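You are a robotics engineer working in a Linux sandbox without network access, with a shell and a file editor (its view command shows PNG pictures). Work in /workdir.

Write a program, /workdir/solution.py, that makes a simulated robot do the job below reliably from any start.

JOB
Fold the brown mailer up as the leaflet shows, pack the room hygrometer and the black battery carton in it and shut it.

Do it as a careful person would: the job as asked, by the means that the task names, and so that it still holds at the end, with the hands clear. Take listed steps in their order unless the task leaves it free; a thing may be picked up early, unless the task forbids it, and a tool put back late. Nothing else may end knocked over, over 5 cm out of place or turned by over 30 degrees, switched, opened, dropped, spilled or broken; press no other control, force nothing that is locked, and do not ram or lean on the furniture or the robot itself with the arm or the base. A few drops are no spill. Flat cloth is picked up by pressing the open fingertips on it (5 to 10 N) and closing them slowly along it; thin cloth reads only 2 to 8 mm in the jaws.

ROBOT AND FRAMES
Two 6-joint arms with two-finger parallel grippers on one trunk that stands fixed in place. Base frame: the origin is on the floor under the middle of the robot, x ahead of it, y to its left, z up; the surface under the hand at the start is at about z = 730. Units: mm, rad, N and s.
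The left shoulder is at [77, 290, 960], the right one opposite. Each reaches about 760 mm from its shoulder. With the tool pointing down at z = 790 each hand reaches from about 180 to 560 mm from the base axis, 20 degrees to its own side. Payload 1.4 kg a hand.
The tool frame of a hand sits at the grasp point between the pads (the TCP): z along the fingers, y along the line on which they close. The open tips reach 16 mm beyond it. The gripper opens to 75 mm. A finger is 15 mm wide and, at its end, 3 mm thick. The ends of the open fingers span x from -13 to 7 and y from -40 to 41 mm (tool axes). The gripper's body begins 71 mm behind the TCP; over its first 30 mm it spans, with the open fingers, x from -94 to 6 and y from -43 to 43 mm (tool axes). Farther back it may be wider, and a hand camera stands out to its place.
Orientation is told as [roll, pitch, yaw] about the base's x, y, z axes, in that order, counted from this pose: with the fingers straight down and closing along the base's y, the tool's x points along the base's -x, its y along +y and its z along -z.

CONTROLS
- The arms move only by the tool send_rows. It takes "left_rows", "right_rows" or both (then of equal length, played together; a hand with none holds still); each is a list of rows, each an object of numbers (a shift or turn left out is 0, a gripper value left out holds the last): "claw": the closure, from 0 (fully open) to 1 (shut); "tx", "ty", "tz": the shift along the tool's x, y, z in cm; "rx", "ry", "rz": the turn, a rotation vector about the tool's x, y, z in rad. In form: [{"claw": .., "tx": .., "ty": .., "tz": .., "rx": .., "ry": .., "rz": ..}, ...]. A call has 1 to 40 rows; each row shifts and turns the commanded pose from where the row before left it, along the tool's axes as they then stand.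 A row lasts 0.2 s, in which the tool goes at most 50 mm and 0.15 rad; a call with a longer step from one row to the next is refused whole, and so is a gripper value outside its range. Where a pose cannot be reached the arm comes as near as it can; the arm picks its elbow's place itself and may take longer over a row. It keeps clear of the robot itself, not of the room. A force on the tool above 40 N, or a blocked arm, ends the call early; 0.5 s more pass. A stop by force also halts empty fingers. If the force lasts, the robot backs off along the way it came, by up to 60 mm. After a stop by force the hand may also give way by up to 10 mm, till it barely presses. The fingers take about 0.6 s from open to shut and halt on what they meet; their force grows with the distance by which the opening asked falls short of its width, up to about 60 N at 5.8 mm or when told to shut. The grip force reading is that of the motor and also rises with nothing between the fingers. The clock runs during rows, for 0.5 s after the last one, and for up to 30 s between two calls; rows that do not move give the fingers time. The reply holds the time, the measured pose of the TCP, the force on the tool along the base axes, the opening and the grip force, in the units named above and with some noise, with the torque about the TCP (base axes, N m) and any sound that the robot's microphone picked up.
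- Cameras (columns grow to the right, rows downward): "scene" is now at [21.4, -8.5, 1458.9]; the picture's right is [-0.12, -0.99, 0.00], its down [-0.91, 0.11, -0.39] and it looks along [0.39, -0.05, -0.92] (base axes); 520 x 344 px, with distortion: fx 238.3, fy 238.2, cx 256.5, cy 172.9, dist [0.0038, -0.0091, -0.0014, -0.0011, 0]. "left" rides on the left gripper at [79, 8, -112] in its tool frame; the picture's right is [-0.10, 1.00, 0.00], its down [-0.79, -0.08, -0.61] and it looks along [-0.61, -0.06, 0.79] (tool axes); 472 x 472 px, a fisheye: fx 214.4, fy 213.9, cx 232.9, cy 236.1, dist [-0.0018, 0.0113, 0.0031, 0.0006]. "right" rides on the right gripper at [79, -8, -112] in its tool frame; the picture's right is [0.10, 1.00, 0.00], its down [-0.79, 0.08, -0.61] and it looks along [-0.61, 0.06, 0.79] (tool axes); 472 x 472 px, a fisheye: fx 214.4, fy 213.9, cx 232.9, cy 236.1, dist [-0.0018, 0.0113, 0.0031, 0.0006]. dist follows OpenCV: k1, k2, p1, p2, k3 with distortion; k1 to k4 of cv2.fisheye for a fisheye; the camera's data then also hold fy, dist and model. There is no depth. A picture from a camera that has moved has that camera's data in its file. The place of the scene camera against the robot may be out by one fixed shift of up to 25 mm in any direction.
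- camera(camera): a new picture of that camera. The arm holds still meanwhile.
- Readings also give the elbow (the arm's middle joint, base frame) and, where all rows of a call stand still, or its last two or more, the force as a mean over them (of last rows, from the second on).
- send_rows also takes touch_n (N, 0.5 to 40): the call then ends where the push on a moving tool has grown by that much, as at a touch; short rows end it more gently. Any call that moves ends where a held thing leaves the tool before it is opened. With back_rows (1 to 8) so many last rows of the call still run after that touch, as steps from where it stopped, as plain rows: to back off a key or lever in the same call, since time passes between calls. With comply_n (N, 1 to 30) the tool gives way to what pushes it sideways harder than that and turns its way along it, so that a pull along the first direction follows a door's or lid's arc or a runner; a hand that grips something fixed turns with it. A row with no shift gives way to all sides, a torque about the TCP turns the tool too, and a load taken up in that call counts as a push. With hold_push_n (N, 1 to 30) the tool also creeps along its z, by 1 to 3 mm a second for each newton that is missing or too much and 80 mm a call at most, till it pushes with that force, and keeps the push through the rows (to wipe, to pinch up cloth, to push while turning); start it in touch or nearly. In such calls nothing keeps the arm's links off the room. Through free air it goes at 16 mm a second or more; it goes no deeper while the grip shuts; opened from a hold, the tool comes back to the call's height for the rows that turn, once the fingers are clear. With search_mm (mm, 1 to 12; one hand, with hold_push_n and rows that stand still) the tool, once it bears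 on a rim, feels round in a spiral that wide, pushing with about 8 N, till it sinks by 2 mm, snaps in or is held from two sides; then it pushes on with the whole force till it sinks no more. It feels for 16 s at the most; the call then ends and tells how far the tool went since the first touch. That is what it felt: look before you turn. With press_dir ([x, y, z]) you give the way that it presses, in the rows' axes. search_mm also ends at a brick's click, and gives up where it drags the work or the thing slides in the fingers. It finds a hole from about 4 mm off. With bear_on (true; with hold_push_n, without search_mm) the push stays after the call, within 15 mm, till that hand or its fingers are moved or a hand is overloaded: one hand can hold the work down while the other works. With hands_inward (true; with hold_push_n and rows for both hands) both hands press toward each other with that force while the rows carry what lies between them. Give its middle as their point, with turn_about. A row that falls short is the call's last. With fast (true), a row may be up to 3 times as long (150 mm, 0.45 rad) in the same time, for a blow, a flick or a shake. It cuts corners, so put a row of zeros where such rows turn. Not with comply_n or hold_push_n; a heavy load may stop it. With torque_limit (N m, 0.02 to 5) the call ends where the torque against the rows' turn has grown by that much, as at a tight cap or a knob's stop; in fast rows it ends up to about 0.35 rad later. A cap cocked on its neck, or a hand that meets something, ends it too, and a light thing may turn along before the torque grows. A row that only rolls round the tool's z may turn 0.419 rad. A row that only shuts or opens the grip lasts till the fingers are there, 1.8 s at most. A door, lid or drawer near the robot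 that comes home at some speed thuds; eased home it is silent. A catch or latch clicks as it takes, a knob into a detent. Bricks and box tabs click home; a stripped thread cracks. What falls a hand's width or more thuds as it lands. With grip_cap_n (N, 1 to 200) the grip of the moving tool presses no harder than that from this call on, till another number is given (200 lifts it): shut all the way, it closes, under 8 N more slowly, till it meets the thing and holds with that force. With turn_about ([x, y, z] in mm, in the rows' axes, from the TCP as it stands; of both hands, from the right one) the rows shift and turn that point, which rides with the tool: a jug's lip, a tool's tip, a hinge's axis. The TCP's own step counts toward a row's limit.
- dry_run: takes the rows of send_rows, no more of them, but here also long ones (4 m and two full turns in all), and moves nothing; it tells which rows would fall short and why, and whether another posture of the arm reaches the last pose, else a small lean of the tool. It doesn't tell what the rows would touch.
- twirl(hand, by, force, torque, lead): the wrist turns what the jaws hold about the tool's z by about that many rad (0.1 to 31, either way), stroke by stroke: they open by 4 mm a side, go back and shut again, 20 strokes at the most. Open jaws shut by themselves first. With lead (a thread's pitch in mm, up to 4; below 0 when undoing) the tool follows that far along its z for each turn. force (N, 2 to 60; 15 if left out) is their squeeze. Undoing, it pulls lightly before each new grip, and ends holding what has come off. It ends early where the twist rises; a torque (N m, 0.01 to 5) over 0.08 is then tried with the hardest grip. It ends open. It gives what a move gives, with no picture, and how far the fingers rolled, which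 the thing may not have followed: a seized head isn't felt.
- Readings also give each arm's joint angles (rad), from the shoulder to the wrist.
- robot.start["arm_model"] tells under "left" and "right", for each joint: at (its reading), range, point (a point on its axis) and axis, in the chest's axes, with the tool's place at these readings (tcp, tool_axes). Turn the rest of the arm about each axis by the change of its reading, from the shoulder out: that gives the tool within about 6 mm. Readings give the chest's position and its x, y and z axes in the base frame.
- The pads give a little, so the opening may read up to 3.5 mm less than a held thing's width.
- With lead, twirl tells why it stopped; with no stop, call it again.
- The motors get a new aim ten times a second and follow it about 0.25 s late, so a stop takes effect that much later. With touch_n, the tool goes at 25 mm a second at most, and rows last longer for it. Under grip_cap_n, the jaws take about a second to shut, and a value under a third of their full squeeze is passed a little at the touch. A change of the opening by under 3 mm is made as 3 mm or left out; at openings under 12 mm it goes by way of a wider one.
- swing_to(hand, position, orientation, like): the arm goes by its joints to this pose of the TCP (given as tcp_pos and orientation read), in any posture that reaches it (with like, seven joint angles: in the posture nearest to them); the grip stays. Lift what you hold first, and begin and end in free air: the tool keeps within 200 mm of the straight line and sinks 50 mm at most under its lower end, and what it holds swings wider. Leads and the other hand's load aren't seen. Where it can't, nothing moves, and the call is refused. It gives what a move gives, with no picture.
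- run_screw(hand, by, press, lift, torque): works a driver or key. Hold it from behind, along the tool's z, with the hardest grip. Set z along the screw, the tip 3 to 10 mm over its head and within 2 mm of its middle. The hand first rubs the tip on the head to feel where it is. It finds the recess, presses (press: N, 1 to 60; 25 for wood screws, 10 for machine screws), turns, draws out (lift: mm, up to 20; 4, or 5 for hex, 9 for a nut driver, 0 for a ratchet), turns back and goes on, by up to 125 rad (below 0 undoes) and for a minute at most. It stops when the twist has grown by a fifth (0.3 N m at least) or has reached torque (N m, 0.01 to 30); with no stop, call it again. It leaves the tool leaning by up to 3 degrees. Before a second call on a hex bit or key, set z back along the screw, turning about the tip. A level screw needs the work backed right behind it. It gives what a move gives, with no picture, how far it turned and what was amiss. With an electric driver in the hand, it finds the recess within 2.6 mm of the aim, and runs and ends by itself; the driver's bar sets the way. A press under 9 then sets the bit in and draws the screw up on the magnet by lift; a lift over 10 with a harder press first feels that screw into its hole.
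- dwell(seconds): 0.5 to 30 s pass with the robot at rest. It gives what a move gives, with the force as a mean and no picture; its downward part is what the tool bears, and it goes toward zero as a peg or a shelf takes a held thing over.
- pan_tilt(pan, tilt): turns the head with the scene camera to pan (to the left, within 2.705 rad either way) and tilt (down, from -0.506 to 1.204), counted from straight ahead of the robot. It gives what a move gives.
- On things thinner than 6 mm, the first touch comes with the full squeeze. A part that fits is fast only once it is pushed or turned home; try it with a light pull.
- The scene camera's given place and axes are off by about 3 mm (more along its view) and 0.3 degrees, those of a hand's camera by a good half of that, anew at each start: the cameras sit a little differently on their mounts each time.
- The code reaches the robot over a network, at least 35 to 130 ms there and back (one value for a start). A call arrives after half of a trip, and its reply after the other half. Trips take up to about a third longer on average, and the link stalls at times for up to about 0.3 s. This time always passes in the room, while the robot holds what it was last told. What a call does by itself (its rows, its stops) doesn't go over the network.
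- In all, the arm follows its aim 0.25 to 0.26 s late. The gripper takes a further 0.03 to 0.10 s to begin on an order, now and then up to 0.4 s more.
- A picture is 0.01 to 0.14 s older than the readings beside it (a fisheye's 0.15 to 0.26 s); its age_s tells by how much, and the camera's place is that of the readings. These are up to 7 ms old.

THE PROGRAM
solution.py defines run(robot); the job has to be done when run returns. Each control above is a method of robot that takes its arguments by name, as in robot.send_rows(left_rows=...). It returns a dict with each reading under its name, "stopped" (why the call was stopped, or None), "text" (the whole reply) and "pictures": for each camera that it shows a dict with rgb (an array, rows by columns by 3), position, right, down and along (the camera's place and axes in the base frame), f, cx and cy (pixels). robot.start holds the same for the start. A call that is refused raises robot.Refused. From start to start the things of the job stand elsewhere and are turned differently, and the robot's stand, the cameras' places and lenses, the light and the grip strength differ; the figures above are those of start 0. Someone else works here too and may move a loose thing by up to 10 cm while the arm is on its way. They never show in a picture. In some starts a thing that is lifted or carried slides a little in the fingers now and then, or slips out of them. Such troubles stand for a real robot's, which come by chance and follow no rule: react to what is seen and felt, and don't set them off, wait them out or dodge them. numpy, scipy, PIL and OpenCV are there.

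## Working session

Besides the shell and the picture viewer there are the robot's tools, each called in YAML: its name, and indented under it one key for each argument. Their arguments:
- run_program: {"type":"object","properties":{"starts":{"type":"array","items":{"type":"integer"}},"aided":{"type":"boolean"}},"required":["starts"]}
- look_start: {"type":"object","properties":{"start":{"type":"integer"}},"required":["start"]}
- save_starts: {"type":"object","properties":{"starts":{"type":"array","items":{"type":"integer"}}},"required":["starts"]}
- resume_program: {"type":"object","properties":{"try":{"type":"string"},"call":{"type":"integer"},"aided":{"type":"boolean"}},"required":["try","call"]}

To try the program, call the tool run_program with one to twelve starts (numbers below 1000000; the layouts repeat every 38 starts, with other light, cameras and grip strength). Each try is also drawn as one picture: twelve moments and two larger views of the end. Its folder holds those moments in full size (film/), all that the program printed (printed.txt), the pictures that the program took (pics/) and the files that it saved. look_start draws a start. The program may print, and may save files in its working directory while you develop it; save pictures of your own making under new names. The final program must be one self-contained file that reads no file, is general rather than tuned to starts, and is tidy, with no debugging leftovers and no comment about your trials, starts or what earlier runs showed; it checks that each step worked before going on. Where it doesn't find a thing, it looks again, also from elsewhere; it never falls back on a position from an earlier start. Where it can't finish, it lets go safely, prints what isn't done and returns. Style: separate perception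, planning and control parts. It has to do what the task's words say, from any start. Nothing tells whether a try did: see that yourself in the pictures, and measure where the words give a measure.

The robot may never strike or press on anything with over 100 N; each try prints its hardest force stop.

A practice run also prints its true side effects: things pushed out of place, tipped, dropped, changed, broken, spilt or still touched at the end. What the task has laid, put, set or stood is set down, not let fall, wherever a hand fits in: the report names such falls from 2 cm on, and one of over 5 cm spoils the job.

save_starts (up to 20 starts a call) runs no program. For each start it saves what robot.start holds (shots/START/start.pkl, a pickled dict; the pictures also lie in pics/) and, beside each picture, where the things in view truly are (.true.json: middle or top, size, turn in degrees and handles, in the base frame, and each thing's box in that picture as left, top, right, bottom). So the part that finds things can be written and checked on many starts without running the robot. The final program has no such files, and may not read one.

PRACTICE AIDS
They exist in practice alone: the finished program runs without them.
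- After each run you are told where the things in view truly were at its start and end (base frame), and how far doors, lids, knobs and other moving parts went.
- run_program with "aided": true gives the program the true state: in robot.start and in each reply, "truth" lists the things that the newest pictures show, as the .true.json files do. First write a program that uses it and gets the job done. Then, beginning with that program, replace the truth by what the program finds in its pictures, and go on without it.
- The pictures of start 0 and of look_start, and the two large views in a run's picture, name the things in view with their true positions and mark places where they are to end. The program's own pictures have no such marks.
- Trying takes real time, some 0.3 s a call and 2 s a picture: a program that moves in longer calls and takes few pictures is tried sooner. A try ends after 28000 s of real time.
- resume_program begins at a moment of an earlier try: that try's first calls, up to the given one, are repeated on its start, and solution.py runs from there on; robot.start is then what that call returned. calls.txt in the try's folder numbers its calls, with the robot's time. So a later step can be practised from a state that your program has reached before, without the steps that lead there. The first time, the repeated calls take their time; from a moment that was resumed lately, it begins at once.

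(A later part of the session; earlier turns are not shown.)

```bash
cd /workdir; ls; wc -l src/*.py; cat src/g_job.py
```

```text
dev
old
pics
runs
shots
sol_113.py
solution.py
src
src_bak_0030
src_bak_0100
src_bak_1720
src_bak_1830
src_bak_2005
src_bak_2155
start0
view
   172 src/a_geometry.py
   402 src/b_fit.py
   172 src/c_find.py
   415 src/d_plan.py
   181 src/dev.py
   282 src/e_control.py
   650 src/f_steps.py
   220 src/g_job.py
  2494 total
from f_steps import *

# ============================================================================================
# The job: its stages, their checks and the way back from trouble
# ============================================================================================


class Job:
    def __init__(self, rig):
        self.rig, self.done = rig, []
        self.first_hand, self.wall_hand = "left", None

    @property
    def folds(self):
        return self.rig.belief.folds

    def better_place(self, needs):
        """Where the box should go for the next step; None if it lies well enough."""
        table, belief = self.rig.table(), self.rig.belief
        cost, place = needs.best_place(table, belief)
        near = norm((place - belief.place)[:2]) < 10 and abs(wrapped(place[2] - belief.place[2])) < 3.5
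        return None if near or needs.cost_here(table, belief) < cost + 5 else place

    def shift(self, needs, *holders):
        for _ in range(3):
            place = self.better_place(needs)
            if place is None:
                return
            if len(holders) == 1:
                self.rig.park(OTHER[holders[0]])
            carry(self.rig, holders, place)

    def lay_out(self, hand):
        """Drags the blank to where this hand can work on the front wall."""
        for _ in range(6):
            place = self.better_place(pinch_needs(hand))
            if place is None:
                break
            drag(self.rig, *next_drag(self.rig.belief, self.rig.table(), place))
        self.rig.park(OTHER[hand])

    def survey(self):
        rig = self.rig
        rig.park(*SIDE)
        for tilt in (1.1, 0.95, 1.2):
            rig.robot.pan_tilt(pan=0, tilt=tilt)
            rig.overview = rig.picture("scene")
            guesses = blank_guesses(rig.top_view("scene", rig.overview, *WHOLE_TABLE))
            rig.belief.move_to(guesses[0], 25, 4)
            if rig.look("scene", picture=rig.overview, places=guesses):
                spots = {item: spot_item(rig, "scene", item, picture=rig.overview) for item in (HYGROMETER, CARTON)}
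                rig.first_seen = placed(BLANK, rig.belief.place), [item.corners(spot) for item, spot in spots.items() if spot is not None]
                return
        raise Trouble("the mailer was not found")

    def raise_front(self):
        rig = self.rig
        costs = {hand: pinch_needs(hand).best_place(rig.table(), rig.belief)[0] for hand in SIDE}
        hand = self.first_hand = min(costs, key=costs.get)
        for _ in range(7):
            self.lay_out(hand)
            if pinch_front(rig, hand) > 55:
                return
        raise Trouble("the front wall does not stay up")

    def set_front(self):
        rig = self.rig
        if self.folds["F"] < 55:
            self.raise_front()
        hand, goal = self.first_hand, 148
        if self.better_place(ear_needs(OTHER[hand])) is not None:
            rest = hold_front(rig, hand)
            self.shift(ear_needs(OTHER[hand]), hand)
            leave_front(rig, hand, rest)
        pin_blank(rig, OTHER[hand])
        for _ in range(4):
            rest = press_front(rig, hand, goal)
            if rest > 84.7:
                return let_go(rig, OTHER[hand], 90)
            goal += min(4, (85.5 - rest) / 0.65)
        raise Trouble("the front wall does not stay upright")

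    def fold_ears(self, hand, last):
        rig, holder = self.rig, OTHER[hand]
        rig.park(hand)
        rest = hold_front(rig, holder)
        self.shift(ear_needs(hand), holder)
        for name, fold in (("fe", fold_front_ear), ("be", fold_back_ear)):
            if not any(self.folds[hand[0] + name] > 78 or fold(rig, hand) > 78 for _ in range(3)):
                raise Trouble("an ear does not stay folded")
        self.shift(raise_needs() if last else ear_needs(holder), holder)
        leave_front(rig, holder, rest)

    def first_ears(self):
        self.fold_ears(OTHER[self.first_hand], False)

    def second_ears(self):
        self.fold_ears(self.first_hand, True)

    def first_wall(self):
        rig, hand = self.rig, OTHER[self.first_hand]
        rig.park(OTHER[hand])
        hold_back_ear(rig, hand)
        turn_back(rig, hand)
        while self.folds["B"] < UPRIGHT - 10:
            hand = OTHER[hand]
            hold_back_ear(rig, hand)
            self.shift(roll_needs(), hand, OTHER[hand])
            let_go(rig, OTHER[hand])
            turn_back(rig, hand)
        clamp_ears(rig, OTHER[hand])
        roll_in(rig, hand)
        self.wall_hand = hand
        leave_wall(rig, hand)
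        let_go(rig, OTHER[hand], 100)

    def second_wall(self):
        rig, hand = self.rig, OTHER[self.wall_hand]
        hold_wall(rig, self.wall_hand)
        self.shift(roll_needs(), self.wall_hand)
        roll_in(rig, hand)
        leave_wall(rig, hand)
        self.shift(shut_needs(), self.wall_hand)
        leave_wall(rig, self.wall_hand)

    def pack(self, item):
        rig = self.rig
        for _ in range(5):
            rig.park(*SIDE)
            rig.search()
            spot = find_item(rig, item)
            target = in_box_frame(rig.belief, spot)
            hand = "left" if target[0] < 0 else "right"
            if lies_inside(item, target):
                return
            if abs(target[0]) < HALF_LENGTH and abs(target[1]) < HALF_WIDTH:
                nudge(rig, hand, item, target)
            else:
                put_in(rig, hand, item, pick(rig, hand, item, spot))
        raise Trouble(f"the {item.name} does not lie in the box")

    def pack_hygrometer(self):
        self.pack(HYGROMETER)

    def pack_carton(self):
        self.pack(CARTON)

    def fold_wings(self):
        rig = self.rig
        rig.park(*SIDE)
        for hand in ("right", "left"):
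            hold_lid(rig, OTHER[hand])
            if not any(self.folds[hand[0] + "w"] > 80 or fold_wing(rig, hand) > 80 for _ in range(3)):
                raise Trouble("a wing does not stay folded")
            let_go(rig, OTHER[hand], 80)
            rig.park("left")

    def tuck_in(self):
        rig = self.rig
        if min(self.folds["lw"], self.folds["rw"]) < 75:
            self.fold_wings()
        hold_wing(rig, "left")
        if self.folds["T"] < 30:
            crease_tuck(rig, "right")
        wedge_tuck(rig, "right")
        leave_wing(rig, "left")
        swing_lid(rig, "right")

    def shut(self):
        rig = self.rig
        if self.folds["L"] < 62:
            self.tuck_in()
        else:
            rig.approach("right", over_lid("right"))
        if not any(press_lid(rig, "right", force) for force in (12, 18)):
            raise Trouble("the lid does not stay shut")
        rig.park(*SIDE)

    STAGES = [
        (survey, "finding the mailer", []),
        (raise_front, "raising the front wall", ["F"]),
        (set_front, "setting the front wall upright", ["F"]),
        (first_ears, "folding the ears of one side", ["F", "lfe", "lbe", "rfe", "rbe"]),
        (second_ears, "folding the ears of the other side", ["F", "lfe", "lbe", "rfe", "rbe"]),
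        (first_wall, "rolling one side wall", ["F", "B", "lo", "ro"]),
        (second_wall, "rolling the other side wall", ["lo", "ro"]),
        (pack_hygrometer, "packing the hygrometer", ["L"]),
        (pack_carton, "packing the battery carton", ["L"]),
        (fold_wings, "folding the lid's wings", ["L", "lw", "rw"]),
        (shut, "shutting the lid", ["L", "T"]),
    ]

    def attempt(self, stage, title, unsure):
        """Runs a stage; after trouble the hands draw back and it starts again from what is then seen."""
        for again in range(4):
            try:
                if again and unsure:
                    take_stock(self.rig, unsure)
                stage(self)
                return True
            except (Trouble, self.rig.robot.Refused) as trouble:
                self.report(f"Trouble in {title}: {trouble}")
            for hand in sorted(SIDE, key=lambda hand: self.rig.gap(hand) < 12 and self.rig.squeeze(hand) > 20):
                withdraw(self.rig, hand)
        return False

    report = staticmethod(print)

    def run(self):
        for stage, title, unsure in self.STAGES:
            if title not in self.done:
                if not self.attempt(stage, title, unsure):
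                    break
                self.done.append(title)
        undone = [title for _, title, _ in self.STAGES if title not in self.done]
        self.report("Not done: " + "; ".join(undone) if undone else "The mailer is folded, packed and shut.")


def run(robot):
    Job(Rig(robot)).run()
```

```bash
cd /workdir; cat src/d_plan.py
```

```text
from c_find import *

# ============================================================================================
# Planning: hand poses in the box frame, and where on the table the box should lie
# ============================================================================================

OPEN = 75.0
UPRIGHT = 88.0
PINCH_U, FRONT_LEVER = 84.0, 50.0
TIP = vec(1, 0, 16)
NO_FORCE = np.zeros(3)
TRUNK_X, TRUNK_Z = 156.0, (798.0, 857.0)
HAND_BALLS = np.array([(x, side * y, z, radius) for side in (-1, 1) for x, y, z, radius in (
    (0, 37, 1, 18), (0, 46, -27, 17), (-29, 36, -30, 25), (-87, 54, -63, 18), (-56, 43, -57, 29), (0, 52, -58, 21),
    (-81, 33, -94, 12))] + [(96, 2, -122, 14), (93, 20, -102, 4), (84, 2, -137, 11), (94, 20, -126, 12),
                            (-44, 0, -141, 36), (-44, 0, -175, 34)], float)


class Key:
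    """A keyframe: the tool's point `tip` at p with these axes, pushing with `force`, the jaws at `gap`.
    What is left out stays. The way there is straight, or by the joints with swing."""

    def __init__(self, p=None, axes=None, force=None, gap=None, tip=None, rows=None, pace=20, swing=False):
        self.p, self.axes, self.force, self.gap, self.tip = p, axes, force, gap, tip
        self.rows, self.pace, self.swing = rows, pace, swing


def hover(p, axes, tip=TIP):
    """A pose in free air with the jaws open."""
    return Key(p, axes, NO_FORCE, OPEN, tip, swing=True)


def at(hand, u, v, z):
    """A point on this hand's side of the box."""
    return vec(-SIDE[hand] * u, v, z)


def sided(hand, yaw, out=0.0, lean_v=0.0):
    """Like tool, mirrored for the left hand; out leans the hand away from the middle of the box."""
    return tool(-SIDE[hand] * yaw, SIDE[hand] * out, lean_v)


def finger(axes, gap, toward, x=5):
    """The end of the finger that lies toward a direction, as a point of the tool."""
    return vec(x, np.sign(axes[:, 1] @ toward) * gap / 2, 16)


def turned(p, axes, pivot, rotation, force=None):
    return Key(pivot + rotation @ (p - pivot), rotation @ axes, force)


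def push_on(name, folds, angle, u, v):
    """The point behind a panel at this fold angle where a fingertip pushes it, and the push's way."""
    folds = {**folds, name: angle}
    return on_panel(name, folds, u, v, -4.5), panel_frames(folds)[0][INDEX[name]][:, 2]


def front_point(u, height, angle, off=0.0):
    return on_panel("F", {"F": angle}, u, -HALF_WIDTH - height, off)


def pinch_axes(hand, lean, out=30):
    """The jaws across the front wall's free edge, leaning toward the lid."""
    return about(-X, lean) @ sided(hand, 90, out)


def front_grip(hand, v=-HALF_WIDTH, z=28):
    return Key(at(hand, 72, v, z), sided(hand, 90, 28), tip=TIP)


def pin_key(hand):
    return Key(at(hand, 90, 92, CARD), sided(hand, 90, 20), tip=TIP)


def front_push_key(hand, angle, force=0.0):
    """The near fingertip of the open jaws behind the front wall, at the end pushing mostly down."""
    axes, way = sided(hand, 90, 26), about(-X, angle + 12) @ UP
    return Key(front_point(-68 * SIDE[hand], FRONT_LEVER, angle, -CARD / 2), axes, force * way, OPEN, finger(axes, OPEN, -Y, 6), rows=3)


def front_ear_key(hand, folds, angle, force=0.0, height=22):
    p, way = push_on(hand[0] + "fe", folds, angle, *at(hand, EAR_U + 45, -HALF_WIDTH - height, 0)[:2])
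    return Key(p, sided(hand, np.interp(angle, (0, 180), (-55, 90)), 22), force * way, tip=TIP)


def back_ear_key(hand, folds, angle, force=0.0):
    p, way = push_on(hand[0] + "be", folds, angle, *at(hand, EAR_U + 40, HALF_WIDTH + 25, 0)[:2])
    return Key(p, sided(hand, 0, np.interp(angle, (90, 170), (48, 25)), np.interp(angle, (60, 150), (18, 0))), force * way, tip=TIP)


def back_ear_grip(hand, folds, lean):
    p = on_panel(hand[0] + "be", folds, *at(hand, EAR_U + 42, HALF_WIDTH + 24, 0)[:2])
    return Key(p, sided(hand, 0, -3, lean), tip=vec(-2, 0, 6))


def side_view(hand):
    """A pose from which the hand's camera looks along the front and the back wall."""
    return hover(at(hand, 160, -20, 120), sided(hand, 90, 28))


def wall_grip(hand, v=-8.0, z=14.0):
    return Key(at(hand, 104.5, v, z), sided(hand, 0, 0, 21), tip=TIP)


def side_wall(hand, *angles):
    """The three creases of a side wall at these angles."""
    return dict(zip((hand[0] + part for part in "oti"), angles))


def rolled_folds(hand, angle):
    """A side wall when its inner wall has turned by this angle."""
    outer, top = np.interp(angle, (0, 50, 104), (0, 36, 90)), np.interp(angle, (0, 50, 104, 195, 270), (0, 7, 7, 95, 90))
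    return side_wall(hand, outer, top, angle - outer - top)


def roll_key(hand, angle):
    """The inner finger rolls the side wall over the ears; in the end the outer finger backs it."""
    folds, name = rolled_folds(hand, angle), hand[0] + "i"
    p, way = on_panel(name, folds, *at(hand, 226, -8, 0)[:2], -1.4), panel_frames(folds)[0][INDEX[name]][:, 2]
    gap, out = np.interp(angle, (50, 110, 150), (0, 64, OPEN)), 45
    if angle >= 170:
        span = at(hand, 110, -8, 18) - p
        gap, out = min(OPEN, norm(span)), deg(np.arctan2(-span[2], abs(span[0]))) * np.interp(angle, (235, 265), (1, 0))
    force = np.interp(angle, (0, 100, 125, 180, 240), (1, 2, 4, 5, 0))
    return Key(p, sided(hand, 0, out, 21), force * way, gap, vec(0, -SIDE[hand] * gap / 2, 16), rows=3)


def prop_key(hand, angle, force=0.0):
    """The outer finger behind the outer wall; the inner finger is high over a wall that is partly rolled."""
    p, way = push_on(hand[0] + "o", {}, angle, *at(hand, HALF_LENGTH + 50, -8, 0)[:2])
    return Key(p + 3 * way, sided(hand, 0, 60, 15), force * way, OPEN, vec(0, SIDE[hand] * OPEN / 2, 16), rows=3)


def curl_key(hand, angle):
    """The outer finger keeps the outer wall upright while the inner finger turns the inner wall to this angle."""
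    outer = at(hand, 109, -8, np.interp(angle, (180, 260), (44, 22)))
    span = outer - at(hand, 105 + 40 * np.cos(rad(angle)), -8, 70 + 40 * np.sin(rad(angle)))
    gap, out = norm(span), deg(np.arctan2(-span[2], abs(span[0]))) * np.interp(angle, (235, 265), (1, 0))
    force = at(hand, -4, 0, np.interp(angle, (180, 210), (0, -2)))
    return Key(outer, sided(hand, 0, out, 21), force, gap, vec(0, SIDE[hand] * gap / 2, 16), rows=3)


def set_down_key(hand, out, z, length=70):
    """The hand over the place in the box for an item of this length."""
    return Key(at(hand, 76 - length / 2, -7, z), sided(hand, 90, out, 6), tip=TIP)


def lid_grip(hand, folds):
    return Key(on_panel("L", folds, *at(hand, 62, 241, 0)[:2]), sided(hand, 90, 45), tip=TIP)


def wing_key(hand, folds, angle, force=0.0):
    name, spot = hand[0] + "w", at(hand, WING_U + 42, 214, 0)[:2]
    p, way = push_on(name, folds, angle, *spot)[0], push_on(name, folds, angle - 10, *spot)[1]
    axes = sided(hand, np.interp(angle, (0, 60, 170), (70, 60, 0)), np.interp(angle, (0, 90, 170), (45, 40, 15)),
                 np.interp(angle, (60, 160), (0, 48)))
    return Key(p, axes, force * way, tip=TIP)


def wing_angle(hand, folds, p):
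    """The angle of a wing that a fingertip at p backs."""
    turns, shifts = panel_frames(folds)
    u, _, inward = turns[INDEX["L"]].T @ (p - shifts[INDEX["L"]])
    return wrapped(deg(np.arctan2(inward, -SIDE[hand] * u - WING_U)) - 90) + 96


def wing_grip(hand, folds):
    """The jaws on the low rim of a folded wing, where they are clear of the tuck flap."""
    name = hand[0] + "w"
    return Key(on_panel(name, {**folds, name: 90}, *at(hand, WING_U + 32, 172, 0)[:2]), sided(hand, 0, 0, 70), tip=TIP)


def wing_hover(hand, folds, aside=0):
    key = wing_grip(hand, folds)
    return hover(key.p - 44 * key.axes[:, 2] + at(hand, aside, 0, 12), key.axes)


def tuck_point(lid, tuck, u, out, off=-CARD / 2):
    """A point on the tuck flap, so far out from its crease; the lid's angle counts from upright."""
    return on_panel("T", {"B": 90, "L": lid, "T": tuck}, u, HALF_WIDTH + WALL + LID + out, off)


def crease_key(hand, lid, tuck, gap=0.0):
    """The tuck flap in the jaws, turned about its crease."""
    p = tuck_point(lid, tuck, -60 * SIDE[hand], 30, 0)
    return Key(p, about(X, lid + tuck) @ sided(hand, 90, 48), gap=gap, tip=vec(5, 0, 16))


def wedge_key(hand, lid, tuck, lean, slack=0.0, force=0.0):
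    """One fingertip on the tuck flap; the other is `slack` behind the lid."""
    upright, p = sided(hand, 90, np.interp(lid, (20, 70), (45, 25))), tuck_point(lid, tuck, 0, 40)
    across, behind = about(X, lean) @ Y, about(X, lid) @ Y
    gap = min(OPEN, (tuck_point(lid, 0, 0, 0) - p) @ behind / (across @ behind) + slack)
    return Key(p, about(X, lean) @ upright, -force * UP, gap, finger(upright, gap, -Y), rows=2)


def over_lid(hand):
    """One fingertip high over the nearly shut lid."""
    axes = about(X, 8) @ sided(hand, 90, 25)
    return hover(vec(0, -22, 150), axes, finger(axes, OPEN, UP))


def outline_points(names, step=15):
    """Points along the outlines of these panels as they lie flat."""
    outlines = [np.array(PANELS[name][1], float) for name in names]
    return np.concatenate([np.linspace(a, b, int(norm(b - a) / step) + 2)
                           for outline in outlines for a, b in zip(outline, np.roll(outline, 1, 0))])


BLANK = outline_points(NAMES)
SIDE_WALLS = outline_points(["base", "lo", "li", "ro", "ri"])
BOX_AND_WINGS = np.r_[outline_points(["base"]), [(-152, HALF_WIDTH), (152, HALF_WIDTH)]]


def hand_balls(hand, tcp, axes):
    return tcp + HAND_BALLS[:, :3] @ (axes * vec(1, SIDE[hand], 1)).T, HAND_BALLS[:, 3]


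def trunk_gap(hand, tcp, axes):
    """How much nearer to the trunk the robot would let its hand come, and the way away from it."""
    centres, radii = hand_balls(hand, tcp, axes)
    away = (centres - np.clip(centres, (0, 0, TRUNK_Z[0]), (TRUNK_X, 0, TRUNK_Z[1]))) * vec(1, 0, 1)
    depth = np.minimum(TRUNK_X - centres[:, 0], TRUNK_Z[1] - centres[:, 2]) * ~away.any(1)
    gaps = norm(away, axis=1) - depth - radii
    return gaps.min(), unit(away[gaps.argmin()] + 1e-3 * X)


def ease(belief, place, hand, key):
    """How far a pose is from the arm's limits and from the trunk, in mm, with the box at this place."""
    box = about(UP, place[2])
    axes = box @ key.axes
    tcp = vec(*place[:2], TABLE_Z) + box @ key.p - axes @ key.tip
    q = solve_joints(hand, tcp, axes)
    q = None if q is None else belief.joints_for(hand, tcp, axes, q)
    if q is None:
        return -100.0
    return min(200 * joint_margin(q, belief.limits(hand)), trunk_gap(hand, *chain(hand, q)[:2])[0])


class Needs:
    """What a step asks of the box's place: poses within easy reach, room around the footprint
    and the wrists, and the table under the points that are pressed on."""

    def __init__(self, poses, footprint, pressed, room=20.0, skew=45):
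        self.poses, self.footprint, self.pressed, self.room = poses, footprint, np.array(pressed, float), room
        self.yaws = range(-90 - skew, -89 + skew, 5)
        self.wrists = np.array([(key.p - key.axes @ (key.tip + WRIST))[:2] for _, key in poses])

    def table_cost(self, table, place, least_room=-np.inf):
        room = max(table.room(placed(self.footprint, place)).min(), least_room)
        overhang = table.edge + 12 - placed(self.pressed, place)[:, 0].min()
        crowding = 115 - table.room(placed(self.wrists, place), tall=True).min()
        return 12 * max(0, 1 - room / self.room) + 1.5 * max(0, 4 - room) + 2 * max(0, overhang) + max(0, crowding)

    def reach_cost(self, belief, place):
        least = min(ease(belief, place, hand, key) for hand, key in self.poses)
        return 0.6 * max(0, 30 - least) + 3 * max(0, 10 - least)

    def cost_here(self, table, belief):
        """The flat blank fits where it lies already, however tightly."""
        least_room = 12 if self.footprint is BLANK else -np.inf
        return self.table_cost(table, belief.place, least_room) + self.reach_cost(belief, belief.place)

    def best_place(self, table, belief):
        """The cost and the place (x, y, yaw) of the best choice; near and square places are preferred."""
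        here, choices = belief.place, []
        for place in (vec(x, y, yaw) for x in range(280, 450, 10) for y in range(-140, 141, 20) for yaw in self.yaws):
            effort = 0.02 * norm(place[:2] - here[:2]) + 0.04 * abs(wrapped(place[2] - here[2])) + 0.1 * abs(place[2] + 90)
            choices.append((effort + self.table_cost(table, place), place))
        best = np.inf, here
        for cost, place in sorted(choices, key=lambda choice: choice[0]):
            if cost >= best[0]:
                break
            best = min(best, (cost + self.reach_cost(belief, place), place), key=lambda choice: choice[0])
        return best


def strokes_toward(table, here, goal, most):
    """The cheapest ends for one drag that turns the blank by so many degrees at most, with their costs."""
    spin = wrapped(goal[2] - here[2])
    share = min(1, most / max(abs(spin), 1))
    end = here + share * vec(*(goal - here)[:2], spin)

    def cost(shift):
        rooms = [table.room(placed(BLANK, here + t * (end + shift - here))).min() for t in (0.25, 0.5, 0.75, 1)]
        return 0.05 * norm(shift) + sum(max(0, 15 - room) for room in rooms) + (share < 1) * (4 + 0.15 * (45 - most))

    shifts = [vec(x, y, 0) for x in range(-60, 61, 20) for y in range(-80, 81, 20)] if share < 1 else [np.zeros(3)]
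    return sorted(((cost(shift), end + shift) for shift in shifts), key=lambda stroke: stroke[0])[:8]


class Nook:
    """A corner in the flat blank's rim: a fingertip's spot on the table, the way in, and the degrees
    by which a push may stray from that way."""

    def __init__(self, u, v, way, stray):
        self.spot, self.way, self.stray = vec(u, v, 0), unit(vec(*way, 0)), stray

    def miss(self, other):
        return max(0, deg(np.arccos(self.way @ unit(other.spot - self.spot))) - self.stray + 10)


NOOKS = [Nook(0, -128, (0, 1), 45)] + [nook for s in (-1, 1) for nook in (
    Nook(174 * s, -70, (-s, 1), 45), Nook(174 * s, 70, (-s, -1), 45), Nook(128 * s, 137, (-s, -0.35), 70),
    Nook(101 * s, 258, (-s, -0.7), 35))]


def drag_grips(belief, table, end):
    """For each hand a nook and its axes, so that the two can take the blank between them to the end place.
    Fingers that point away from the robot would dig in as they go."""
    places = belief.place, end
    square = about(UP, -90 - places[0][2] - wrapped(end[2] - places[0][2]) / 2)

    def option(hand, nook):
        spots, choices = np.array([placed(nook.spot[:2] - 10 * nook.way[:2], place) for place in places]), []
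        for lean in (-10, -2, 6, 14):
            axes = square @ sided(hand, 45, 4, lean)
            least = min(ease(belief, place, hand, Key(nook.spot + z * UP, axes, tip=TIP)) for place in places for z in (0, 70))
            merit = min(least, table.room(spots).min(), spots[:, 0].min() - table.edge, 30) - 0.5 * (lean + 10)
            choices.append((merit, nook, axes, spots))
        return max(choices, key=lambda choice: choice[0])

    def merit(left, right):
        apart = (left[3] - right[3])[:, 1].min() - 190
        return min(left[0], right[0], apart / 2) - 0.5 * max(left[1].miss(right[1]), right[1].miss(left[1]))

    nooks = [nook for nook in NOOKS if nook.spot[1] > 0 or belief.folds["F"] < 5]
    lefts, rights = ([option(hand, nook) for nook in nooks] for hand in SIDE)
    pair = max(((left, right) for left in lefts for right in rights if left[1] is not right[1]), key=lambda pair: merit(*pair))
    return merit(*pair), {hand: choice[1:3] for hand, choice in zip(SIDE, pair)}


def next_drag(belief, table, goal):
    """The grips and the end place of the next drag toward a goal: a long one if the hands are at ease in it."""
    strokes = [stroke for most in (45, 30, 15) for stroke in strokes_toward(table, belief.place, goal, most)]
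    best = np.inf, None, None
    for cost, end in sorted(strokes, key=lambda stroke: stroke[0]):
        if cost < best[0]:
            merit, grips = drag_grips(belief, table, end)
            best = min(best, (cost + 0.5 * max(0, 20 - merit), grips, end), key=lambda choice: choice[0])
    return best[1:]


def slide_keys(belief, place, p, axes, push=NO_FORCE, friction=0.0):
    """Takes a hand along with the box to a place, keeping up its push and overcoming its friction."""
    shift, spin = belief.axes.T @ vec(*(place - belief.place)[:2], 0), wrapped(place[2] - belief.place[2])
    shares = np.linspace(0, 1, int(max(norm(shift) / 10, abs(spin) / 3)) + 2)
    turns = [about(UP, spin * share) for share in shares]
    path = [rotation @ p + shift * share for rotation, share in zip(turns, shares)]
    return [Key(b, rotation @ axes, rotation @ push + friction * unit(b - a), rows=1)
            for rotation, a, b in zip(turns[1:], path, path[1:])]


BASE_CORNERS = [(u, v) for u in (-HALF_LENGTH, HALF_LENGTH) for v in (-HALF_WIDTH, HALF_WIDTH)]
EARS_IN = dict(lfe=90, rfe=90, lbe=90, rbe=90)


def pinch_needs(hand):
    start, end = pinch_axes(hand, -4), pinch_axes(hand, 36)
    poses = [Key(at(hand, PINCH_U, -140, z), start, tip=finger(start, OPEN, -Y, 6)) for z in (0, 30)]
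    poses += [Key(front_point(PINCH_U * -SIDE[hand], 51, 130), end, tip=TIP), front_grip(hand, -92, 60)]
    return Needs([(hand, key) for key in poses], BLANK, [at(hand, PINCH_U, -144, 0)[:2]])


def ear_needs(hand):
    poses = [(OTHER[hand], front_grip(OTHER[hand], -76, 60)), (hand, front_ear_key(hand, {"F": 90}, -24)),
             (hand, hover(at(hand, 198, HALF_WIDTH + 25, 20), back_ear_key(hand, {}, 25).axes)), (hand, back_ear_key(hand, {}, 168))]
    return Needs(poses, BLANK, BASE_CORNERS)


def raise_needs():
    poses = []
    for hand in SIDE:
        grip = back_ear_grip(hand, EARS_IN, 4)
        raised = turned(grip.p, grip.axes, HALF_WIDTH * Y, about(X, 42))
        poses += [(hand, grip), (hand, Key(raised.p, raised.axes, tip=grip.tip))]
    return Needs(poses, BLANK, BASE_CORNERS)


def roll_needs():
    poses = [(hand, key) for hand in SIDE for key in (wall_grip(hand), *(roll_key(hand, a) for a in (20, 120, 200)))]
    return Needs(poses, np.r_[SIDE_WALLS, [(-90, 220), (90, 220)]], BASE_CORNERS, skew=10)


def shut_needs():
    folds = {"B": 90}
    poses = [(hand, key) for hand in SIDE for key in (
        wall_grip(hand), set_down_key(hand, 10, 100), lid_grip(hand, folds), wing_key(hand, folds, -25), wing_key(hand, folds, 170))]
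    poses += [("left", wing_hover("left", folds)), ("right", crease_key("right", 2, 76)),
              ("right", wedge_key("right", 0, 30, 0, OPEN)), ("right", wedge_key("right", 75, 120, 49))]
    return Needs(poses, BOX_AND_WINGS, BASE_CORNERS, room=80.0, skew=10)


def grasp_axes(hand, yaw, out):
    return about(UP, yaw + 90 * SIDE[hand]) @ sided(hand, 90, out)


def grasp_choice(belief, hand, item, spot):
    """For an item at spot (u, v, yaw): the tool's turn against it, its outward lean and the width gripped."""
    choices = []
    for spin in (0, 90, 180, 270):
        width = item.size[spin % 180 // 90]
        for out in (10, 0, 20, 30) if width < OPEN - 12 else ():
            axes = grasp_axes(hand, spot[2] + spin, out)
            keys = [Key(vec(*spot[:2], z), axes, tip=TIP) for z in (0, 70)]
            least = min(ease(belief, belief.place, hand, key) for key in keys)
            centres, radii = hand_balls(hand, keys[0].p - axes @ TIP, axes)
            room = (norm(centres[:, None, :2] - BOX_AND_WINGS[-2:], axis=2) - radii[:, None]).min()
            choices.append((min(least, 40) + min(room, 25) - 0.4 * abs(out - 10) - 0.8 * width, spin, out, width))
    return max(choices)[1:]


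def lies_inside(item, spot):
    """Whether an item at spot (u, v, yaw) lies in the box, clear of where the wings and the tuck flap go."""
    return bool((np.abs(item.corners(spot) - vec(0, 6)) < vec(92, 64)).all())
```

```bash
cd /workdir; sed -n 1,330p src/f_steps.py
```

```text
from e_control import *

# ============================================================================================
# Control: the single moves of the job
# ============================================================================================


def grip(rig, hand, thinnest=0.6, thickest=4.5):
    """Shuts the jaws with their full force and checks that they hold card. The gripper ignores small
    changes, so it goes by way of other forces, and at last by way of opening."""
    for caps in ((40,), (7, 40), (), (7, 40)):
        if rig.gap(hand) < thinnest or rig.gap(hand) < thickest and rig.squeeze(hand) > 0.8 * rig.strength:
            break
        if not caps:
            rig.move(hand, Key(gap=thickest + 5, rows=2))
        for cap in caps if rig.gap(hand) < thickest else ():
            rig.move(hand, Key(gap=0), rest=2, grip_cap_n=cap)
        rig.move(hand, Key(gap=0), rest=3, grip_cap_n=200)
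    if not thinnest < rig.gap(hand) < thickest:
        raise Trouble(f"the {hand} hand missed its grip")


def let_go(rig, hand, by=70, gap=40):
    p, axes = rig.aim(hand)
    rig.move(hand, Key(force=NO_FORCE), Key(gap=gap, rows=3), Key(p - axes[:, 2] * by), Key(gap=OPEN, rows=2),
             grip_cap_n=200)


def withdraw(rig, hand):
    """Frees a hand from wherever it is and parks it, by whichever moves work."""
    def release():
        if rig.laden == hand and rig.gap(hand) > 30:
            p = rig.aim(hand, TIP)[0]
            clear = set_down_key(hand, 0, p[2]).p if abs(p[0]) < HALF_LENGTH else at(hand, max(190, abs(p[0])), *p[1:])
            rig.move(hand, Key(clear, tip=TIP))
            set_down(rig, hand, clear)
        let_go(rig, hand, 60, min(OPEN, rig.gap(hand) + (14 if rig.laden == hand else 40)))

    def rise():
        p = rig.aim(hand, TIP)[0]
        rig.move(hand, Key(p + max(20, 110 - p[2]) * UP, force=NO_FORCE, tip=TIP))

    away = norm(read_pose(rig.reply, hand)[0] - PARKED[hand]) > 60
    for step in [release, rise, lambda: rig.park(hand)] * int(away) + [lambda: rig.home(hand)]:
        try:
            step()
        except (Trouble, rig.robot.Refused):
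            continue
    rig.laden = None if rig.laden == hand else rig.laden


def fold_choices(name):
    """The ways in which a fold may lie; a side wall counts as one."""
    if name[1:] != "o":
        return [{name: angle} for angle in (0, 15, 32, 50, 70, 89, -12, -30) if angle >= 0 or name[1:] == "fe"]
    states = (0, 0, 0), (20, 5, 5), (48, 10, 10), (50, 48, 20), (50, 48, 52), (50, 36, 68), (12, 12, 62), (90, 82, 98)
    return [side_wall(name, *angles) for angles in states]


def overlook(rig, hand, x, y):
    """Holds a hand's camera high over a spot of the table."""
    box = rig.belief.axes
    rig.move(hand, hover(box.T @ (vec(x, y, 940) - rig.belief.origin), box.T @ TOOL_DOWN, np.zeros(3)), rest=2)


def take_stock(rig, names):
    """Finds the box again and measures these folds afresh, from above."""
    def doubt(name):
        rig.belief.expect(8, **{fold: rig.belief.folds[fold] for fold in fold_choices(name)[0]})

    for name in names:
        doubt(name)
    rig.search()
    for hand, side in SIDE.items():
        overlook(rig, hand, 300, np.clip(rig.belief.place[1] + 110 * side, -200, 200))
        picture = rig.picture(hand)
        for name in names:
            if name[0] != OTHER[hand][0]:
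                doubt(name)
                rig.look(hand, [{}, *fold_choices(name)], picture)
        rig.park(hand)


def measure(rig, hand, name, *angles):
    """The angle of a fold, which should lie near one of these."""
    rig.belief.expect(7, **{name: angles[0]})
    rig.see(hand, [{name: angle} for angle in angles])
    return rig.belief.folds[name]


def catch_up(rig):
    """Makes up for what friction holds two sliding hands back, but does not squeeze what lies between them."""
    goals = np.array([rig.aim(hand)[0] for hand in SIDE])
    line = unit(goals[1] - goals[0])
    for _ in range(3):
        lags = (goals - [rig.where(hand)[0] for hand in SIDE]) * vec(1, 1, 0)
        lags -= np.outer((lags - lags.mean(0)) @ line, line)
        if norm(lags, axis=1).max() > 8:
            rig.play({hand: [Key(rig.aim(hand)[0] + lag * min(1, 20 / (norm(lag) + 1)), pace=8)]
                      for hand, lag in zip(SIDE, lags)}, rest=2)


def drag(rig, grips, place):
    """Slides the flat blank to a place, between two fingertips that stand on the table at its rim."""
    belief, down = rig.belief, -6 * UP
    nooks = {hand: nook for hand, (nook, _) in grips.items()}
    starts = {hand: nook.spot - 20 * nook.way for hand, nook in nooks.items()}
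    squeeze = {hand: 3 * unit(nooks[OTHER[hand]].spot - nook.spot) for hand, nook in nooks.items()}
    before = belief.place
    rig.play({hand: [hover(starts[hand] + 70 * UP, axes)] for hand, (_, axes) in grips.items()})
    for hand in SIDE:
        rig.see(hand)
    if norm(belief.place - before) > 25:
        return
    rig.play({hand: [Key(start + 12 * UP, gap=0), Key(start, rows=2), Key(force=down)] for hand, start in starts.items()}, rest=2)
    spots = {hand: nook.spot + rig.where(hand)[0][2] * UP for hand, nook in nooks.items()}
    with suppress(Trouble):
        rig.play({hand: [Key(spots[hand], force=down + squeeze[hand] + 1.5 * nook.way, rows=5),
                         *slide_keys(belief, place, spots[hand], axes, down + squeeze[hand], 3.4)]
                  for hand, (nook, axes) in grips.items()}, rest=2)
        catch_up(rig)
    belief.move_to(place, 10, 4)
    ends = {hand: rig.where(hand)[0] * vec(1, 1, 0) - 7 * nook.way for hand, nook in nooks.items()}
    rig.play({hand: [Key(end, force=-2 * UP, rows=3), Key(end + 70 * UP, force=NO_FORCE), Key(gap=OPEN, rows=2)]
              for hand, end in ends.items()})
    for hand in SIDE:
        rig.see(hand)


def carry(rig, hands, place):
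    """Slides the box that these hands hold to a place."""
    rig.play({hand: [Key(force=NO_FORCE, rows=2), *slide_keys(rig.belief, place, *rig.aim(hand)),
                     Key(force=rig.force(hand), rows=2)] for hand in hands}, rest=2)
    rig.belief.move_to(place, 6, 3)
    rig.see(hands[0])


def pinch_front(rig, hand):
    """One fingertip pins the blank behind the front crease; the other takes the front wall's free edge
    and levers it up. Each time the wall stays higher, until its edge slides into the jaws."""
    def edge():
        return front_point(-PINCH_U * SIDE[hand], WALL, rig.belief.folds["F"])

    def inner(gap):
        return finger(axes, gap, Y, 6)

    lean, axes = -4, pinch_axes(hand, -4)
    rig.approach(hand, hover(edge() - 6 * Y + 30 * UP, axes, finger(axes, OPEN, -Y, 6)))
    first, spot = rig.belief.folds["F"], edge() * vec(1, 1, 0) - 6 * Y
    gap = min(OPEN, 6 - HALF_WIDTH - spot[1])
    rig.trim(hand, Key(spot + 12 * UP, gap=gap, tip=finger(axes, gap, -Y, 6)), rest=2)
    rig.trim(hand, Key(spot, rows=2), Key(force=-22 * UP), rest=2)
    while lean < 3 and rig.torque(hand)[0] < -0.1:
        lean += 0.6
        rig.move(hand, Key(axes=pinch_axes(hand, lean)))
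    rig.move(hand, Key(gap=0, rows=1), rest=3, grip_cap_n=7)
    pivot = rig.aim(hand, inner(gap))[0]
    for more, force, options in ((3, 22, {}), (10, 22, {"grip_cap_n": 17}), (24, 20, {}), (42, 18, {})):
        rig.move(hand, Key(pivot, pinch_axes(hand, lean + more), -force * UP, tip=inner(rig.gap(hand)), rows=3), rest=0, **options)
    rig.move(hand, Key(pivot, tip=inner(rig.gap(hand)), rows=2))
    shut = rig.gap(hand) < 12
    rig.move(hand, Key(pivot, force=-12 * UP, gap=OPEN, tip=inner(OPEN), rows=4), Key(pivot + 20 * UP, force=NO_FORCE),
             Key(pivot + 70 * UP, pinch_axes(hand, 5)), grip_cap_n=200)
    rig.belief.disturb(12, 2)
    return measure(rig, hand, "F", *((68, 50, 30) if shut and first > 15 else (first + 10, first + 22, first)), 0)


def hold_front(rig, hand):
    """Holds the blank by its front wall. Returns the angle at which that wall stood by itself."""
    rest = rig.belief.folds["F"]
    v = front_point(0, WALL / 2, rest)[1]
    above = front_grip(hand, v, 95)
    rig.approach(hand, hover(above.p, above.axes))
    rig.trim(hand, Key(front_grip(hand, v).p, gap=60))
    rig.move(hand, Key(front_grip(hand).p, gap=0, rows=5), rest=3, grip_cap_n=200)
    grip(rig, hand)
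    rig.move(hand, Key(force=-8 * UP))
    rig.belief.expect(4, F=89)
    rig.belief.disturb(3, 1)
    return rest


def leave_front(rig, hand, rest):
    p = rig.aim(hand)[0] + (front_point(0, WALL / 2, rest)[1] + HALF_WIDTH) * Y
    rig.move(hand, Key(force=NO_FORCE), Key(p, gap=60, rows=3), Key(p + 70 * UP), Key(gap=OPEN, rows=1))
    rig.belief.disturb(4, 1)
    measure(rig, hand, "F", rest, rest + 6, rest - 6)


def pin_blank(rig, hand):
    key = pin_key(hand)
    rig.approach(hand, hover(key.p + 90 * UP, key.axes))
    rig.trim(hand, Key(key.p + 8 * UP, gap=40), Key(key.p, rows=2), Key(force=-20 * UP), rest=2)


def press_front(rig, hand, goal):
    """Bends the front wall in to an angle while the other hand pins the blank and watches.
    Returns the angle to which the wall springs back."""
    upright, edge = front_push_key(hand, 90), front_point(0, WALL, min(rig.belief.folds["F"], 90))
    start = upright.p + (edge[1] + HALF_WIDTH - 10) * Y
    rig.approach(hand, hover(start + 40 * UP, upright.axes, upright.tip))
    rig.trim(hand, Key(start), *(front_push_key(hand, *how) for how in ((90, 1), (105, 2), (120, 3), (132, 4), (140, 7))), rest=2)
    rig.belief.disturb(3, 1)
    rig.belief.expect(4, F=138, lfe=-6, rfe=-6)
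    rig.look(OTHER[hand])
    low = rig.height(hand) - (goal - rig.belief.folds["F"]) * rad(FRONT_LEVER) * 0.8
    for step in range(1, 10):
        if rig.height(hand) > low + 0.6:
            rig.move(hand, front_push_key(hand, 140 + 2 * step, 7 + 1.5 * step), rest=2)
    rig.move(hand, *(front_push_key(hand, angle) for angle in (130, 115, 100, 85)), Key(start), Key(start + 45 * UP))
    rig.belief.disturb(4, 2)
    rig.belief.expect(7, F=86, lfe=-10, rfe=-10)
    rig.see(hand, [{}, dict(F=79, lfe=-3, rfe=-3), dict(F=90, lfe=-28, rfe=-28)])
    return rig.belief.folds["F"]


def tilted(rig, hand, angle, force):
    """The held box tilted about its bottom edge on this hand's side."""
    return turned(*rig.aim(hand), at(hand, HALF_LENGTH, 0, 0), about(-SIDE[hand] * Y, angle), -force * UP)


def reach_under(rig, hand, rim, u, v):
    """The other hand tilts the box while this hand's shut fingers slip under a flap's rim, up to (u, v)."""
    holder = OTHER[hand]
    rig.trim(hand, Key(at(hand, rim + 25, v, 45), gap=0, tip=TIP, rows=3))
    level = Key(*rig.aim(holder), rig.force(holder))
    rig.move(hand, Key(at(hand, rim + 30, v, 22)), rest=0)
    rig.move(holder, tilted(rig, holder, 9, 3), rest=2)
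    rig.move(hand, Key(at(hand, rim + 5, v, 13)), Key(at(hand, u, v, 11)), rest=2)
    rig.move(holder, level)


def fold_front_ear(rig, hand):
    name, folds = hand[0] + "fe", rig.belief.folds
    first = np.interp(folds[name], (-40, -10, 90), (-66, -27, 73))
    above = front_ear_key(hand, folds, first, height=110)
    rig.approach(hand, hover(above.p, above.axes))
    folds = rig.belief.folds
    rig.move(hand, Key(front_ear_key(hand, folds, first).p, gap=0))
    rig.move(hand, *(front_ear_key(hand, folds, angle, 1) for angle in np.linspace(first + 20, 168, 9)), rest=2)
    rig.move(hand, *(front_ear_key(hand, folds, angle) for angle in (142, 116, 90, 64)))
    rig.move(hand, Key(rig.aim(hand)[0] + at(hand, 15, 0, 80)), Key(gap=OPEN, rows=2))
    return measure(rig, hand, name, 90, 60, 30, 0, -18, -36)


def fold_back_ear(rig, hand):
    """Folds the ear while the back wall still lies flat."""
    name, folds = hand[0] + "be", rig.belief.folds
    start = back_ear_key(hand, folds, max(25, folds[name] - 20))
    if folds[name] < 30:
        rig.approach(hand, hover(at(hand, 188, HALF_WIDTH + 25, 55), start.axes))
        reach_under(rig, hand, 168, 143, HALF_WIDTH + 25)
    else:
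        rig.approach(hand, hover(start.p + at(hand, 45, 0, 40), start.axes))
        rig.trim(hand, Key(start.p + at(hand, 30, 0, 0), gap=0))
    rig.move(hand, start, *(back_ear_key(hand, folds, angle, 1.5) for angle in np.linspace(max(25, folds[name]), 168, 8)),
             back_ear_key(hand, folds, 168, 3), rest=2)
    rig.move(hand, *(back_ear_key(hand, folds, angle) for angle in (140, 115, 90, 65)), Key(at(hand, 135, 90, 100)),
             Key(gap=OPEN, rows=2))
    return measure(rig, hand, name, 88, 60, 30, 0)


def hold_back_ear(rig, hand):
    def above(lean):
        key = back_ear_grip(hand, rig.belief.folds, lean)
        return hover(key.p + 42 * UP, key.axes, key.tip)

    leans = max(-12, rig.belief.folds["B"] - 55) + np.arange(0, 30, 2)
    lean = next((lean for lean in leans if rig.reaches(hand, above(lean), 0.1)), leans[-1])
    rig.approach(hand, above(lean))
    folds, name = rig.belief.folds, hand[0] + "be"
    rig.trim(hand, Key(back_ear_grip(hand, folds, lean).p, gap=50),
             Key(back_ear_grip(hand, {**folds, name: 90}, lean).p, gap=10, rows=4))
    grip(rig, hand)
    rig.move(hand, Key(force=-8 * UP))
    rig.belief.expect(4, **{name: 91})


def turn_back(rig, hand):
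    """Raises the back wall by its held ear, as far toward upright as the arm can go."""
    angle, last, keys = rig.belief.folds["B"], UPRIGHT, []
    for goal in np.linspace(angle, last, int(abs(last - angle) / 5) + 2)[1:]:
        key = back_key(rig, hand, goal)
        key.tip = rig.arms[hand].tip
        if goal > angle + 50 or ease(rig.belief, rig.belief.place, hand, key) < 10:
            break
        keys.append((goal, key))
    if not keys:
        raise Trouble("the back wall is out of reach")
    rig.move(hand, *(key for _, key in keys), rest=2)
    rig.belief.expect(4, B=keys[-1][0])
    rig.belief.disturb(5, 2)


def back_key(rig, hand, angle):
    """The hand that holds a back ear, once it has turned the back wall to this angle."""
    return turned(*rig.aim(hand), HALF_WIDTH * Y, about(X, angle - rig.belief.folds["B"]))


def look_along(rig, hand, guesses=({},)):
    view = side_view(hand)
    rig.approach(hand, view, Key(view.p, view.axes, tip=TIP, pace=35), guesses=guesses)


def clamp_ears(rig, hand):
    """Takes both ears of one side in one grip, with the fingertips standing on the bottom,
    so that the other hand can let go of the back wall."""
    holder, axes, spot = OTHER[hand], sided(hand, 0, 0, 22), at(hand, 105, 2, CARD)
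    rig.belief.expect(3, F=rig.belief.folds["F"])
    look_along(rig, hand)
    for _ in range(3):
        if abs(rig.belief.folds["B"] - UPRIGHT) > 1.2:
            rig.move(holder, back_key(rig, holder, UPRIGHT), rest=2)
            rig.belief.disturb(1, 0.5)
            measure(rig, hand, "B", UPRIGHT)
    rig.approach(hand, hover(spot + 15 * UP - 85 * axes[:, 2], axes))
    rig.trim(hand, Key(spot + 12 * UP, gap=40), rest=2)
    rig.look(hand)
    rig.trim(hand, Key(spot + 5 * UP, gap=16, rows=3), Key(spot, force=-4 * UP, rows=2), rest=2)
    grip(rig, hand, thickest=7)
    rig.move(hand, Key(force=-10 * UP))
    let_go(rig, holder)
    check_back(rig, holder)


def check_back(rig, hand):
    rig.belief.expect(3, F=rig.belief.folds["F"], B=UPRIGHT)
    look_along(rig, hand, [{}, {"B": 70}, {"B": 48}])
    if rig.belief.folds["B"] < 84:
        raise Trouble("the back wall slipped in the grip")
```

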